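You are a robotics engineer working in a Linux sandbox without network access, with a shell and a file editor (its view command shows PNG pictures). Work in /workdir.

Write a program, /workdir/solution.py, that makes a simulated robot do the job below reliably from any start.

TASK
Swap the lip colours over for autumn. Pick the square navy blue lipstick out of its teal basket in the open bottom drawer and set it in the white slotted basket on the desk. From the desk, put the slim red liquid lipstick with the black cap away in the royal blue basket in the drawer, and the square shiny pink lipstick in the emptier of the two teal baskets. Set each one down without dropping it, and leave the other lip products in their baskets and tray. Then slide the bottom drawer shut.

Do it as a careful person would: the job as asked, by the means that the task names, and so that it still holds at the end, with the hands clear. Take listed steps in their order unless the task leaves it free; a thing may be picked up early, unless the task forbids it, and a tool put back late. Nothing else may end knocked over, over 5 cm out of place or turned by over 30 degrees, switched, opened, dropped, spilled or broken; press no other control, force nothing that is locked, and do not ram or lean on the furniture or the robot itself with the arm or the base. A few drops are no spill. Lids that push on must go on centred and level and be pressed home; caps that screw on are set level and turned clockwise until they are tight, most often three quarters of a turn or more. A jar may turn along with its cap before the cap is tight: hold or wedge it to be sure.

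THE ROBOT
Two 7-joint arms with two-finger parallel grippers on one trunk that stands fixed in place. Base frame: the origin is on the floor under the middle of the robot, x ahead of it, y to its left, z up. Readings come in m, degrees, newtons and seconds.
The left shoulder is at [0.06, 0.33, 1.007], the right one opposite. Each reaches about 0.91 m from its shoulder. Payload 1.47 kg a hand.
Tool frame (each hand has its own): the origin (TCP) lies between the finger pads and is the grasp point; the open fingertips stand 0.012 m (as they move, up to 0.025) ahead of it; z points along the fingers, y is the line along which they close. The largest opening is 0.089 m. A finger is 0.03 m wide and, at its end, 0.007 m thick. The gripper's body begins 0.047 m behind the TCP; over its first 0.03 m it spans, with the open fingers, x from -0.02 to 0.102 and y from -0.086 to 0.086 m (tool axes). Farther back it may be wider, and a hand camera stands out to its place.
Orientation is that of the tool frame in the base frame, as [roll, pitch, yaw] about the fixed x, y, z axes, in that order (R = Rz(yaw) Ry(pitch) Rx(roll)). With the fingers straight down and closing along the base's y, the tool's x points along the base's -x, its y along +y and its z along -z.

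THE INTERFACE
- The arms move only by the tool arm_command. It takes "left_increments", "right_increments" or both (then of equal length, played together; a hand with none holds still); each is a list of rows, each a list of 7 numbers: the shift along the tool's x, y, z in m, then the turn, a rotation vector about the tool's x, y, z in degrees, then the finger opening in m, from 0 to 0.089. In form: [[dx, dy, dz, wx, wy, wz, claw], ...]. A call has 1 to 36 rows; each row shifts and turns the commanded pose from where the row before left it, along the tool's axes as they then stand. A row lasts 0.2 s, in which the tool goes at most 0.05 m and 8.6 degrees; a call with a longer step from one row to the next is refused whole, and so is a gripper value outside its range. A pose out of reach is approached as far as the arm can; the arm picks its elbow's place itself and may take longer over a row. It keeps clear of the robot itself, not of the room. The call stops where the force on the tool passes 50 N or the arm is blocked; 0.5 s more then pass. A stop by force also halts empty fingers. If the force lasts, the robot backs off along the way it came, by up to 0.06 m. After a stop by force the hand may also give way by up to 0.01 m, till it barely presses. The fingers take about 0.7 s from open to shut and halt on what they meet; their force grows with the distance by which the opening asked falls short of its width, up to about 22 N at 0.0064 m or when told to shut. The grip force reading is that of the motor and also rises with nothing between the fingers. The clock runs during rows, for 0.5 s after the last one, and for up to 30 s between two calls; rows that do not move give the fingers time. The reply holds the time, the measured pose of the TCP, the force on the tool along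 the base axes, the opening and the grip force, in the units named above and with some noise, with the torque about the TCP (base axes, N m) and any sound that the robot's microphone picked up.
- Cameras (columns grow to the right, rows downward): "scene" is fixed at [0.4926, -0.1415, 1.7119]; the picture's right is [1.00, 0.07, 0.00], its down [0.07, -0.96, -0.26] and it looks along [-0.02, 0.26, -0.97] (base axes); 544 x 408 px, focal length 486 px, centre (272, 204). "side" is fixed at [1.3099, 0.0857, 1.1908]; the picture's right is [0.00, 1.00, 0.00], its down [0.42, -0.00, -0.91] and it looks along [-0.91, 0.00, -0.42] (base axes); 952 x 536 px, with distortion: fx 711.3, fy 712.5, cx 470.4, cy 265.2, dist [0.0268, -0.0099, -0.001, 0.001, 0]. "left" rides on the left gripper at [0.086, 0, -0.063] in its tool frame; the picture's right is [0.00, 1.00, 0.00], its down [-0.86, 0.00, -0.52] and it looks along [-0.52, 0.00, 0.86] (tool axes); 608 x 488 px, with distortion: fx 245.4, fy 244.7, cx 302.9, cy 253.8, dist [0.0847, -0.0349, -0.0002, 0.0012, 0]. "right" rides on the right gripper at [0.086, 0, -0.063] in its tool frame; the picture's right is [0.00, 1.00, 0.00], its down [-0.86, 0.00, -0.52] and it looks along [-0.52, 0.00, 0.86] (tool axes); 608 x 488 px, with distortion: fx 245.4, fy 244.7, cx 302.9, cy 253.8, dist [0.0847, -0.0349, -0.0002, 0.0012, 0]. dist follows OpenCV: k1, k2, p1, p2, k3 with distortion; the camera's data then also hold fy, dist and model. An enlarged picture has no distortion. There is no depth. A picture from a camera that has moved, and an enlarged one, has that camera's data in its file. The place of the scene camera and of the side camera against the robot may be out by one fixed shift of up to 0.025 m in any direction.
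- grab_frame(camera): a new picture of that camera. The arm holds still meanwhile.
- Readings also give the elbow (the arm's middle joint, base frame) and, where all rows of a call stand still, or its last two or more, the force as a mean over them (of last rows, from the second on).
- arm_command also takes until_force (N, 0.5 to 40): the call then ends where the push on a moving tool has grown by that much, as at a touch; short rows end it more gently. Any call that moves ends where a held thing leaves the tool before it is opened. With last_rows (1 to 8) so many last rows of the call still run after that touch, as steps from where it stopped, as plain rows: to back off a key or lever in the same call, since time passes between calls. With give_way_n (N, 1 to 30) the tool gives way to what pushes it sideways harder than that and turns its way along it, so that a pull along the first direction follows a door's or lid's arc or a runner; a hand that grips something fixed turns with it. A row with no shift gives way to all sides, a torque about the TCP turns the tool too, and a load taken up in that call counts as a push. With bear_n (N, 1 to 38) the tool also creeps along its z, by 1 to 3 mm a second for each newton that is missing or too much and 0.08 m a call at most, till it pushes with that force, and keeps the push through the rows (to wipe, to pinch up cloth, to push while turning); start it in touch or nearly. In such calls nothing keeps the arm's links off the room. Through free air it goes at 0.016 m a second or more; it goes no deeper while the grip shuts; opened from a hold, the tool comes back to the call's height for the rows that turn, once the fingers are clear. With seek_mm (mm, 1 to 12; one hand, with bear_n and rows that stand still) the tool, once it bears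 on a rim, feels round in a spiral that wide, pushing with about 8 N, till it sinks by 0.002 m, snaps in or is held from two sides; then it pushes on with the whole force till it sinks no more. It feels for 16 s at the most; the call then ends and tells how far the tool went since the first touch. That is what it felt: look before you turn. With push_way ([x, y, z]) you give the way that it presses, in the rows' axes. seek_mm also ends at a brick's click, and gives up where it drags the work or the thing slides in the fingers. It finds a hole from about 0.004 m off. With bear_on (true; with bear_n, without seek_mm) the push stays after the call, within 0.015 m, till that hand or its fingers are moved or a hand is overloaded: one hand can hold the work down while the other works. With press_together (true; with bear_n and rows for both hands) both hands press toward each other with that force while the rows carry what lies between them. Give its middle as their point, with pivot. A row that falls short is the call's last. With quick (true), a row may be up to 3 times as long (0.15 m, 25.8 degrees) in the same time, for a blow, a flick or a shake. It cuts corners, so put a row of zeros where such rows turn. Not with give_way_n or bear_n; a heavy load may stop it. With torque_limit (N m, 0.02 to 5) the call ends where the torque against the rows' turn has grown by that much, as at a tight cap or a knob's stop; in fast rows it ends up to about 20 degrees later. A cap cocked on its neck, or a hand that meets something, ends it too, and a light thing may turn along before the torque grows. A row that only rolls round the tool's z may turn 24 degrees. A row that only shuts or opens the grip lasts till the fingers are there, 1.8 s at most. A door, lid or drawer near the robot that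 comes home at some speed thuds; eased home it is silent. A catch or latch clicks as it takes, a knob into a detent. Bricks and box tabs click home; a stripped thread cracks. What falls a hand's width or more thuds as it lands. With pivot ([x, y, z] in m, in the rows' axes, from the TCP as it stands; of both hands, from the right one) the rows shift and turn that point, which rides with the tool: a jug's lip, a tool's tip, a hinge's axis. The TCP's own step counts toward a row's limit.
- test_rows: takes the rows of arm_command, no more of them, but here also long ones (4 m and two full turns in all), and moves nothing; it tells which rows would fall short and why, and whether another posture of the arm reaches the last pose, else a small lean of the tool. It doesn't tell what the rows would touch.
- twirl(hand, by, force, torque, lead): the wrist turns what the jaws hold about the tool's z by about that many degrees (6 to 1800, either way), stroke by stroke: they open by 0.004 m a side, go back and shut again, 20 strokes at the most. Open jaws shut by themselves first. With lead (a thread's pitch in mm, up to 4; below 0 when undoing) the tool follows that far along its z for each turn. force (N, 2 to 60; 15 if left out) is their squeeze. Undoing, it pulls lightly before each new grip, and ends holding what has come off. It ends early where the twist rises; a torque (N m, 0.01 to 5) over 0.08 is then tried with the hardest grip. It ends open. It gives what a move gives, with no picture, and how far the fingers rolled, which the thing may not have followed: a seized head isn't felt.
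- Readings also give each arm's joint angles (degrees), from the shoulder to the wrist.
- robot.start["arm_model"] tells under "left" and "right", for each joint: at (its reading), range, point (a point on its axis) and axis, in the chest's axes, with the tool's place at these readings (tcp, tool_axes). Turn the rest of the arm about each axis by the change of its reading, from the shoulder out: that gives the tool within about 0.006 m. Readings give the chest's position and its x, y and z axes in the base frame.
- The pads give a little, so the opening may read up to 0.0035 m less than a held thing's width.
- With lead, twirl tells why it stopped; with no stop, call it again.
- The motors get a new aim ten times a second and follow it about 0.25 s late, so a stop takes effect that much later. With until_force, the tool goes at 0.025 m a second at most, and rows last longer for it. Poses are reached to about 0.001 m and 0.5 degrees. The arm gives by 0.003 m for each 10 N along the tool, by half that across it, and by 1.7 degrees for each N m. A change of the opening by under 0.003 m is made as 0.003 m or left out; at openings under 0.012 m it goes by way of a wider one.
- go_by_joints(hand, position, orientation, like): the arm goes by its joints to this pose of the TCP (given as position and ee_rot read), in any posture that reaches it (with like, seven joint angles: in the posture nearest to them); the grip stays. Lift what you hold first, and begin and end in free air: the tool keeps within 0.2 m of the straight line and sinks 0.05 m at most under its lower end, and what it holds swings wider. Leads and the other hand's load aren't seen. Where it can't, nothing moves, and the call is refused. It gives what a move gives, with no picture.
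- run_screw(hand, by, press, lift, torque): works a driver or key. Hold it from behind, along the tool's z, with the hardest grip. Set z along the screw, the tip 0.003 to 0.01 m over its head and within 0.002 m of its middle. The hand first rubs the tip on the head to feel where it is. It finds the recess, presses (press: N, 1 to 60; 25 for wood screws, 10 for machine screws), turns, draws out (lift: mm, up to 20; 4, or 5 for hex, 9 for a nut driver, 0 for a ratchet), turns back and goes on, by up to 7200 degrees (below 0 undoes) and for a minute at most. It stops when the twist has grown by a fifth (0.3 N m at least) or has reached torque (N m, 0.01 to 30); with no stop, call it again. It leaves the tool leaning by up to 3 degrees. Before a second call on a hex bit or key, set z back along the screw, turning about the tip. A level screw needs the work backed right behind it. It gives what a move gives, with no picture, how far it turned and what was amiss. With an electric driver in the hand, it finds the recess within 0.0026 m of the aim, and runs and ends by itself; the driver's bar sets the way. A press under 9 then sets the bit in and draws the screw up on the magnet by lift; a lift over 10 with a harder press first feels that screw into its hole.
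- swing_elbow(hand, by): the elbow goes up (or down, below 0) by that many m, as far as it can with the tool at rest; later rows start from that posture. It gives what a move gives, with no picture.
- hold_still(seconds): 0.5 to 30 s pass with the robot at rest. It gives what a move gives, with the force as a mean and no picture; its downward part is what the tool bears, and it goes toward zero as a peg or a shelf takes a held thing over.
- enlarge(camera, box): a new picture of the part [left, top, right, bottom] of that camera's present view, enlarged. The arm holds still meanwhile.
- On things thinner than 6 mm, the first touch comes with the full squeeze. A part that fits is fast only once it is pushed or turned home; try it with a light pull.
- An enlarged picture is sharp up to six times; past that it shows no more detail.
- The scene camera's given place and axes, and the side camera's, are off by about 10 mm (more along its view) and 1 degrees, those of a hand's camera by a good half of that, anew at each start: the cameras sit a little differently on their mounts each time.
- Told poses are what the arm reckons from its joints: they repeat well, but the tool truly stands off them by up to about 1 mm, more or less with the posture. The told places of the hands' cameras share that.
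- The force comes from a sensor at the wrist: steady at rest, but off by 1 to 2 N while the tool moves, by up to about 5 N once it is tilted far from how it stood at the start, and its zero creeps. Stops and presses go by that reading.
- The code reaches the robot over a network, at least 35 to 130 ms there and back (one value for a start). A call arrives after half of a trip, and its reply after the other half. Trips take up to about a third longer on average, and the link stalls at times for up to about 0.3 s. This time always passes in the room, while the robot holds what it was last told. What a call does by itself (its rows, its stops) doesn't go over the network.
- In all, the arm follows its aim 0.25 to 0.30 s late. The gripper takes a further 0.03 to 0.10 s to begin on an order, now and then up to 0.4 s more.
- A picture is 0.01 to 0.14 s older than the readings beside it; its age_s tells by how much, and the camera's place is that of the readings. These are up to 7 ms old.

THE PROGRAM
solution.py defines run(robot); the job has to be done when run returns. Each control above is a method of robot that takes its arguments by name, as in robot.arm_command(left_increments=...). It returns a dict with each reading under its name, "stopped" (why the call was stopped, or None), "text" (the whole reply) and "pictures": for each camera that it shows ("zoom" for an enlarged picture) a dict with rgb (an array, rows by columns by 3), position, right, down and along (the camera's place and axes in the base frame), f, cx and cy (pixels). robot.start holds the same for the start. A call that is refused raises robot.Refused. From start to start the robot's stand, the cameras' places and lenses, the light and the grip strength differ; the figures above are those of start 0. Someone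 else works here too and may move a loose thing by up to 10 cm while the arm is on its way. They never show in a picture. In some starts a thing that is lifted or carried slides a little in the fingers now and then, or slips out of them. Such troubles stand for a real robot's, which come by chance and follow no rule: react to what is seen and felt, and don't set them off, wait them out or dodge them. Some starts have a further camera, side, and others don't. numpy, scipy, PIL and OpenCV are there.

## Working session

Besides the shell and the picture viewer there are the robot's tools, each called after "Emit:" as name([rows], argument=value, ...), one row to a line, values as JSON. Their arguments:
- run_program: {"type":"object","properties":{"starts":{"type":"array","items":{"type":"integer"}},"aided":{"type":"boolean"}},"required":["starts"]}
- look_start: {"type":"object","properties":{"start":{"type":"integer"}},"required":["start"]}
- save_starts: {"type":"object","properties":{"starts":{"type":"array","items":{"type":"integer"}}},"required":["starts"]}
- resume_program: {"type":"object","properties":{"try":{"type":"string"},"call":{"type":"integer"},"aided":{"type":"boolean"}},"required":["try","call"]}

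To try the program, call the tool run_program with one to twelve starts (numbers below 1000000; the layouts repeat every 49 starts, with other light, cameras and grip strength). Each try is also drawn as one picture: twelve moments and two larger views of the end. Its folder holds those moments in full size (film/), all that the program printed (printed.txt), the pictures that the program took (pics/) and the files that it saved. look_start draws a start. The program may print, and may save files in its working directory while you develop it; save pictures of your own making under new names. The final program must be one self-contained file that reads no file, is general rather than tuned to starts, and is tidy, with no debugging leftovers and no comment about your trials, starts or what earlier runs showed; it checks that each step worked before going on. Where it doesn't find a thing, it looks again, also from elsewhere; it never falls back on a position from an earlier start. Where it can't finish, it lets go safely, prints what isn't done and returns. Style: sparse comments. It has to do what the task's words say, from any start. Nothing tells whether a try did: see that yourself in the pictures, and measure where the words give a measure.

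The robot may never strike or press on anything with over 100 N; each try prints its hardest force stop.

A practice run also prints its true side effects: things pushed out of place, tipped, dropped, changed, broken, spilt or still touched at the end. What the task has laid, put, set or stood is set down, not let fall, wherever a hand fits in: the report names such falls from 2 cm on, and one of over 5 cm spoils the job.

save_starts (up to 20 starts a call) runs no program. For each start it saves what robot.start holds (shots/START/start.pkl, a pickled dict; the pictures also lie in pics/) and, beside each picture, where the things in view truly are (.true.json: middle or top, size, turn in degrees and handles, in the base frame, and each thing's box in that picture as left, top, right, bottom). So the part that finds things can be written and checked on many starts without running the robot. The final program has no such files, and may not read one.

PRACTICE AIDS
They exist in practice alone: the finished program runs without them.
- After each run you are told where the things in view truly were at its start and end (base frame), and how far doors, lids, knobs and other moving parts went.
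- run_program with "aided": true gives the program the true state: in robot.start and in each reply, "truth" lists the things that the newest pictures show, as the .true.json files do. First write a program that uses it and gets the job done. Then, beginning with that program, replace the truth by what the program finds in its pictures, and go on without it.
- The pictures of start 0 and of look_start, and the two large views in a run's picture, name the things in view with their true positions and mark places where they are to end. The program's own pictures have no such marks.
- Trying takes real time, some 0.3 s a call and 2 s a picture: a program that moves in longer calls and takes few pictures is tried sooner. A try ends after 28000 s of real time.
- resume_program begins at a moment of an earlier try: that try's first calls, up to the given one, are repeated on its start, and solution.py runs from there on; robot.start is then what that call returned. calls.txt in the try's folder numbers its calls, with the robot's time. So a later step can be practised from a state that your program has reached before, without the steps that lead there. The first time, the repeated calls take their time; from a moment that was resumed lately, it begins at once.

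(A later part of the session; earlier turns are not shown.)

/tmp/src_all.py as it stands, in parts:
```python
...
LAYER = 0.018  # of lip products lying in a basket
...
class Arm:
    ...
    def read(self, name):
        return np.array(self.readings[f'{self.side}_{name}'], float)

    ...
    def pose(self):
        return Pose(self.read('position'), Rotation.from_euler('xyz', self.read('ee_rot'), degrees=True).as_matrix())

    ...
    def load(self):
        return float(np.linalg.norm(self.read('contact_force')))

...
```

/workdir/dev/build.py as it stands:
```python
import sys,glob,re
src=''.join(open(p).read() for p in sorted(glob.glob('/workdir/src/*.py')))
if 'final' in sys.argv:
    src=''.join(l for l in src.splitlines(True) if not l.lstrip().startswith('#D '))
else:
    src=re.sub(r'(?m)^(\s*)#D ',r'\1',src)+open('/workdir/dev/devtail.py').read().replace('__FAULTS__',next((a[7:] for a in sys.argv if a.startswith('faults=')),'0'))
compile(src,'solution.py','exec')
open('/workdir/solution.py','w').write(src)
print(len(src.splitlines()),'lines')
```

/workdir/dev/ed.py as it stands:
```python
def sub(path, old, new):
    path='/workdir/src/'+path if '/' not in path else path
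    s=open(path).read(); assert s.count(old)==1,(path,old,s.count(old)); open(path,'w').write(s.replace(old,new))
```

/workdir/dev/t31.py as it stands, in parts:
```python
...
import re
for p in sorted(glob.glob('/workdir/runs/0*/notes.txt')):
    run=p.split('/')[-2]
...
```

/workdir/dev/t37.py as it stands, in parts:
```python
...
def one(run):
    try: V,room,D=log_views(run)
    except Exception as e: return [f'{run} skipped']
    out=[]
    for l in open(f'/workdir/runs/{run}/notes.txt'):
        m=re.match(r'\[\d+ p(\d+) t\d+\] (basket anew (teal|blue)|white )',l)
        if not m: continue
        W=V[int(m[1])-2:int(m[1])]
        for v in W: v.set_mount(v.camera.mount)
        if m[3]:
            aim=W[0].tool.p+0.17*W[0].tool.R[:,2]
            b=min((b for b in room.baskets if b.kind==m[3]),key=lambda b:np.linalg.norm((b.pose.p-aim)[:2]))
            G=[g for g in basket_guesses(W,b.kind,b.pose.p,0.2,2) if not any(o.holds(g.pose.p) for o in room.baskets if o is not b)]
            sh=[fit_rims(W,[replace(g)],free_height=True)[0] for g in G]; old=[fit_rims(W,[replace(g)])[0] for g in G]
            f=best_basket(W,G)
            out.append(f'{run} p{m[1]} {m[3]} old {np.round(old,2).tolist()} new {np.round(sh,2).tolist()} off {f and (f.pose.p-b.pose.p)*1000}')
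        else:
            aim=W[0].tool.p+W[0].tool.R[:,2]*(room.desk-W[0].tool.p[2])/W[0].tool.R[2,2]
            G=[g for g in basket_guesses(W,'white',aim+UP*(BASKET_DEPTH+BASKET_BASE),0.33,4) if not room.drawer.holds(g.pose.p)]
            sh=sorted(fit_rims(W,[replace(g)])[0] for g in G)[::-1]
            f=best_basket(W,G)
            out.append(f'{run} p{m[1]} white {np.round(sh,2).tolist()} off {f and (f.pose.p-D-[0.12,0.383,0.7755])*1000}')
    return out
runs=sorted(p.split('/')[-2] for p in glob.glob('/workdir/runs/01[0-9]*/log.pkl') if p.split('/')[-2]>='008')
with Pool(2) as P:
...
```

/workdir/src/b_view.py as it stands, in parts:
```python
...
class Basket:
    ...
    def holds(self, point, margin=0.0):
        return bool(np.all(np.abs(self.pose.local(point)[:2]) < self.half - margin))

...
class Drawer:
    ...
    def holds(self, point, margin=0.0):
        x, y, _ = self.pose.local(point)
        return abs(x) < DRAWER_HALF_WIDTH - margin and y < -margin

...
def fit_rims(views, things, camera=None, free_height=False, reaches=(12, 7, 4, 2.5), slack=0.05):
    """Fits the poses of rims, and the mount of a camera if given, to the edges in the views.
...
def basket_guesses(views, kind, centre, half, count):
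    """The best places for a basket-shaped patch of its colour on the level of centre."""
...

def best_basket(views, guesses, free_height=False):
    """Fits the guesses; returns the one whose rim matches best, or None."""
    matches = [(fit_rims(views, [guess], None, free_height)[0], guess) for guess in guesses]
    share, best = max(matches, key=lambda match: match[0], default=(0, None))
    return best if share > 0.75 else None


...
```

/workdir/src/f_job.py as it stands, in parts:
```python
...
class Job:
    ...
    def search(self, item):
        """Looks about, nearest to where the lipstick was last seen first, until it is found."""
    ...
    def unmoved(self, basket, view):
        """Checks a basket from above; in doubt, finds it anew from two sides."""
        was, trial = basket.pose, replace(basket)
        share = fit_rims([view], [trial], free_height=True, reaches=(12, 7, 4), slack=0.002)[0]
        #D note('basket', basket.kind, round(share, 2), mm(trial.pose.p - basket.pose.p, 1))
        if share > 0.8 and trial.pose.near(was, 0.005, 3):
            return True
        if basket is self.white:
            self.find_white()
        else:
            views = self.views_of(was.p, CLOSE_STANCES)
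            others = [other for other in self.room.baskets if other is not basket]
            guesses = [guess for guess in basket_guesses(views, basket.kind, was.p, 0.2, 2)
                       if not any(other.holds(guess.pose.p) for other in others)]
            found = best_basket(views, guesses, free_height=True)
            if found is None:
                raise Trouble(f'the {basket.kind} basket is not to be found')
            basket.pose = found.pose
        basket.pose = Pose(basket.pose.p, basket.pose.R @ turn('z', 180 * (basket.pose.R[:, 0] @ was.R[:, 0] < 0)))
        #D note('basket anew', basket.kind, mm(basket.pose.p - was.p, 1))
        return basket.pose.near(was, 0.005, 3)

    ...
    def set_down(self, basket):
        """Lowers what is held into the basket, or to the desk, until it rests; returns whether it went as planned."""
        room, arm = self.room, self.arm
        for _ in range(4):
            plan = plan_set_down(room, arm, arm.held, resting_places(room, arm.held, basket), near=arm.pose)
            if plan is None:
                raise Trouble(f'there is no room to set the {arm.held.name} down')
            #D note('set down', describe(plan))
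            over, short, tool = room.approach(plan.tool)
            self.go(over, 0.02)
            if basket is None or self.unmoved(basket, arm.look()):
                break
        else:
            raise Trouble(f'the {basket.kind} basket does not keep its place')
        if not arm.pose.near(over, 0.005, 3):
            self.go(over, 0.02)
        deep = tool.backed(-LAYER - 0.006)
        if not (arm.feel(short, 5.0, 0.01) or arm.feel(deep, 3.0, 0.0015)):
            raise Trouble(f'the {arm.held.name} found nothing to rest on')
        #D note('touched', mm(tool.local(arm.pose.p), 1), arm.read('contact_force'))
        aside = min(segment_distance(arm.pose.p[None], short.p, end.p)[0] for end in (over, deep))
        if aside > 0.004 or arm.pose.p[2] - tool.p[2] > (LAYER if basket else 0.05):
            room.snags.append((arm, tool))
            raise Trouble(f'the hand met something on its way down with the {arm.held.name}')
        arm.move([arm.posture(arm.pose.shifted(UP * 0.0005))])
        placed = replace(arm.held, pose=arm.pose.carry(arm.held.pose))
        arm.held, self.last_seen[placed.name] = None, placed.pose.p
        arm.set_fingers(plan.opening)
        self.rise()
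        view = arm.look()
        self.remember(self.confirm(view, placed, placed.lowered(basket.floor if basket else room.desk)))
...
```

```bash
cd /workdir && python - <<'EOF'
import sys; sys.path.insert(0,'dev')
from ed import sub
sub('b_view.py','''def best_basket(views, guesses, free_height=False):
    """Fits the guesses; returns the one whose rim matches best, or None."""
    matches = [(fit_rims(views, [guess], None, free_height)[0], guess) for guess in guesses]
    share, best = max(matches, key=lambda match: match[0], default=(0, None))
    return best if share > 0.75 else None
''','''def best_basket(views, guesses):
    """Fits the guesses; returns the one whose rim matches best about on its level, or None."""
    fits = [(guess.floor, fit_rims(views, [guess], free_height=True)[0], guess) for guess in guesses]
    matches = [(share, guess) for level, share, guess in fits if share > 0.75 and abs(guess.floor - level) < 0.005]
    return max(matches, key=lambda match: match[0], default=(0, None))[1]
''')
sub('f_job.py','''            guesses = [guess for guess in basket_guesses(views, basket.kind, was.p, 0.2, 2)
                       if not any(other.holds(guess.pose.p) for other in others)]
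            found = best_basket(views, guesses, free_height=True)
''','''            found = best_basket(views, [guess for guess in basket_guesses(views, basket.kind, was.p, 0.2, 2)
                                        if not any(other.holds(guess.pose.p) for other in others)])
''')
EOF
cd dev && python - <<'EOF'
s=open('t37.py').read()
a=s.index("            sh=sorted(fit_rims"); b=s.index("    return out\nruns")
s=s[:a]+"""            for g in G:
                t=replace(g); s=fit_rims(W,[t],free_height=True)[0]
                true=np.linalg.norm((t.pose.p-D-[0.12,0.383,0])[:2])<0.01
                out.append(f'{run} p{m[1]} white {"TRUE" if true else "false"} {s:.2f} {(t.floor-g.floor)*1000:.1f}')
"""+s[b:]
open('t37.py','w').write(s)
EOF
OMP_NUM_THREADS=1 python t37.py > /tmp/t37.txt; echo "true, weakest:"; grep TRUE /tmp/t37.txt | sort -k5,5n | head -4; echo "true, dz range:"; grep TRUE /tmp/t37.txt | sort -k6,6n | sed -n '1p;$p'; echo "false, strongest:"; grep false /tmp/t37.txt | sort -k5,5nr | head -8;  echo "false within 5 mm of level:"; grep false /tmp/t37.txt | awk '$6>-5 && $6<5' | sort -k5,5nr | head -3; grep -c TRUE /tmp/t37.txt; grep -E "teal|blue" /tmp/t37.txt
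```

```text
true, weakest:
013_start34 p6 white TRUE 0.78 1.0
012_start24 p11 white TRUE 0.92 -0.0
013_start34 p11 white TRUE 0.92 1.1
012_start25 p11 white TRUE 0.94 0.9
true, dz range:
012_start24 p23 white TRUE 1.00 -0.9
015_start31 p32 white TRUE 1.00 2.1
false, strongest:
013_start34 p6 white false 0.86 -57.5
013_start27 p11 white false 0.80 -53.9
013_start34 p11 white false 0.79 -54.5
015_start33 p6 white false 0.76 -55.7
014_start39 p11 white false 0.72 -54.7
011_start19 p6 white false 0.61 -59.2
014_start44 p25 white false 0.61 -2.8
013_start27 p20 white false 0.60 6.7
false within 5 mm of level:
014_start44 p25 white false 0.61 -2.8
015_start31 p22 white false 0.50 -1.3
015_start31 p32 white false 0.50 2.5
87
014_start44 p30 teal old [0.78] new [0.96] off [-1.1 -0.2 -1.7]
014_start44 p33 teal old [0.78] new [0.99] off [-1.1 -0.  -1.7]
015_start31 p40 blue old [1.0] new [1.0] off [-0.7 -6.7  0.5]
015_start31 p56 teal old [0.78] new [0.72] off None
019_start44 p19 blue old [0.78] new [0.98] off [-1.1  0.2 -1.4]
019_start44 p22 blue old [0.98] new [1.0] off [-1.   0.2 -1.1]
019_start44 p27 teal old [0.7] new [0.96] off [-1.5 -1.2 -2.3]
019_start44 p30 teal old [0.9] new [0.98] off [-1.1 -0.1 -1.4]
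019_start44 p36 teal old [0.89] new [0.98] off [-1.1 -0.1 -1.4]
019_start44 p39 teal old [0.96] new [0.99] off [-1.2  0.1 -1.2]
```

```bash
cd /workdir && python - <<'EOF'
import re,glob
v=[]
for p in glob.glob('/workdir/runs/0*/notes.txt'):
    if p.split('/')[-2]<'008': continue
    mode=None
    for l in open(p):
        if 'set down' in l: mode='p' if re.search(r'hold \(\S+ \S+ 1[1-5]\)',l) and 'open 0.030' in l else None
        elif '] grip ' in l: mode=None
        m=re.search(r'touched \((\S+) (\S+) (\S+)\)',l)
        if m and mode: v.append((float(m[3]),p.split('/')[-2]))
v.sort(); print(len(v),v[:6],v[-2:])
import sys; sys.path.insert(0,'dev')
from ed import sub
sub('f_job.py',"""        if aside > 0.004 or arm.pose.p[2] - tool.p[2] > (LAYER if basket else 0.05):
""","""        leeway = 0.05 if basket is None else 0.008 if arm.held.upright else LAYER
        if aside > 0.004 or arm.pose.p[2] - tool.p[2] > leeway:
""")
EOF
cat > dev/judge.py <<'EOF'
# verdict for aided dev runs, from the logged truth
import sys,glob,pickle,re,numpy as np
for p in sorted(glob.glob(f'/workdir/runs/{sys.argv[1]}*/log.pkl')):
    L=pickle.load(open(p,'rb')); T={}; 
    for n,k,r in L:
        tr=r.get('truth'); tr=(tr['things'] if isinstance(tr,dict) else tr) or []
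        now={t['name']:t for t in tr if 'centre' in t}
        if 'lip drawer' in now and abs(now['lip drawer'].get('now',0)-0.32)>0.003 and 'open' not in T: T['open']=dict(T)
        T.update(now)
    O=T.get('open',T); c=lambda n:np.array(O[n]['centre'])
    def rel(a,b):
        try: return ((c(a)-c(b))*1000).round().astype(int).tolist()
        except KeyError: return None
    notes=open(p.replace('log.pkl','notes.txt')).read()
    arms=''.join(m[0] for m in re.findall(r'(?:set down|push) (\w+)',notes))
    odd=[l[:110] for l in notes.splitlines() if re.search('trouble|anew|blocked|stuck|Traceback|refused',l)]
    print(p.split('/')[-2],(c('lip drawer')[:2]*1000).round(),len(L)-1,'calls',arms,'navy',rel('navy-cased mocha lipstick','white basket'),'red',rel('red liquid lipstick','blue basket'),'pink',rel('pink-cased rose lipstick','nudes basket'),'drawer',T['lip drawer'].get('now'))
    for l in odd: print('      ',l)
EOF
python dev/judge.py 019; python dev/build.py; python -c "
import random; random.seed(77); print([random.randrange(1000,1000000) for _ in range(11)])"
```

```text
49 [(-35.1, '019_start44'), (-30.9, '015_start31'), (-16.2, '019_start44'), (-0.3, '009_start10'), (-0.3, '019_start44'), (-0.2, '009_start16')] [(1.0, '019_start4'), (1.2, '010_start640128')]
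019_start13 [ 550. -183.] 75 calls lllr navy [2, 12, -16] red [-6, 18, -2] pink [-9, 1, -11] drawer -0.0
019_start2 [ 700. -183.] 74 calls llll navy [-17, -1, -16] red [5, 14, -8] pink [1, 2, -11] drawer -0.0
019_start26 [ 700. -183.] 74 calls llll navy [-17, 0, -16] red [4, 15, -9] pink [-8, 0, -11] drawer -0.0
019_start27 [ 600. -183.] 76 calls lllr navy [-15, 2, -16] red [7, 17, -9] pink [2, -8, -11] drawer -0.0
019_start31 [ 550. -233.] 84 calls lrrr navy [-15, 4, -16] red [0, 15, -18] pink [1, -8, -11] drawer -0.0
019_start4 [600. -83.] 74 calls llll navy [-17, 2, -16] red [-14, 17, -18] pink [0, -8, -11] drawer -0.0
019_start44 [ 550. -233.] 131 calls lrrrrrr navy [-16, 3, -16] red [0, 16, -18] pink [103, -38, -11] drawer -0.0
       [56 p19 t133] basket anew blue (-1.3 1.6 0)
       [67 p22 t154] basket anew blue (0.4 -0.3 0)
       [80 p27 t181] basket anew teal (128.7 -5 0)
       [86 p30 t194] basket anew teal (0.4 0.7 0)
       [88 p30 t202] trouble the hand met something on its way down with the pink lipstick
       [109 p36 t264] basket anew teal (0.2 0.2 0)
       [120 p39 t285] basket anew teal (-0.2 0.1 0)
019_start6 [ 700. -183.] 75 calls llll navy [-16, -1, -16] red [-15, 13, -2] pink [-8, -8, -11] drawer -0.0
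019_start63020 [ 700. -183.] 74 calls llll navy [-18, 0, -16] red [5, 14, -8] pink [-7, -8, -11] drawer -0.0
019_start630591 [ 700. -183.] 74 calls llll navy [-18, 2, -16] red [5, 16, -8] pink [1, 1, -11] drawer -0.0
1709 lines
[838933, 266005, 342737, 207899, 253175, 203511, 863512, 986307, 121651, 307524, 500370]
```

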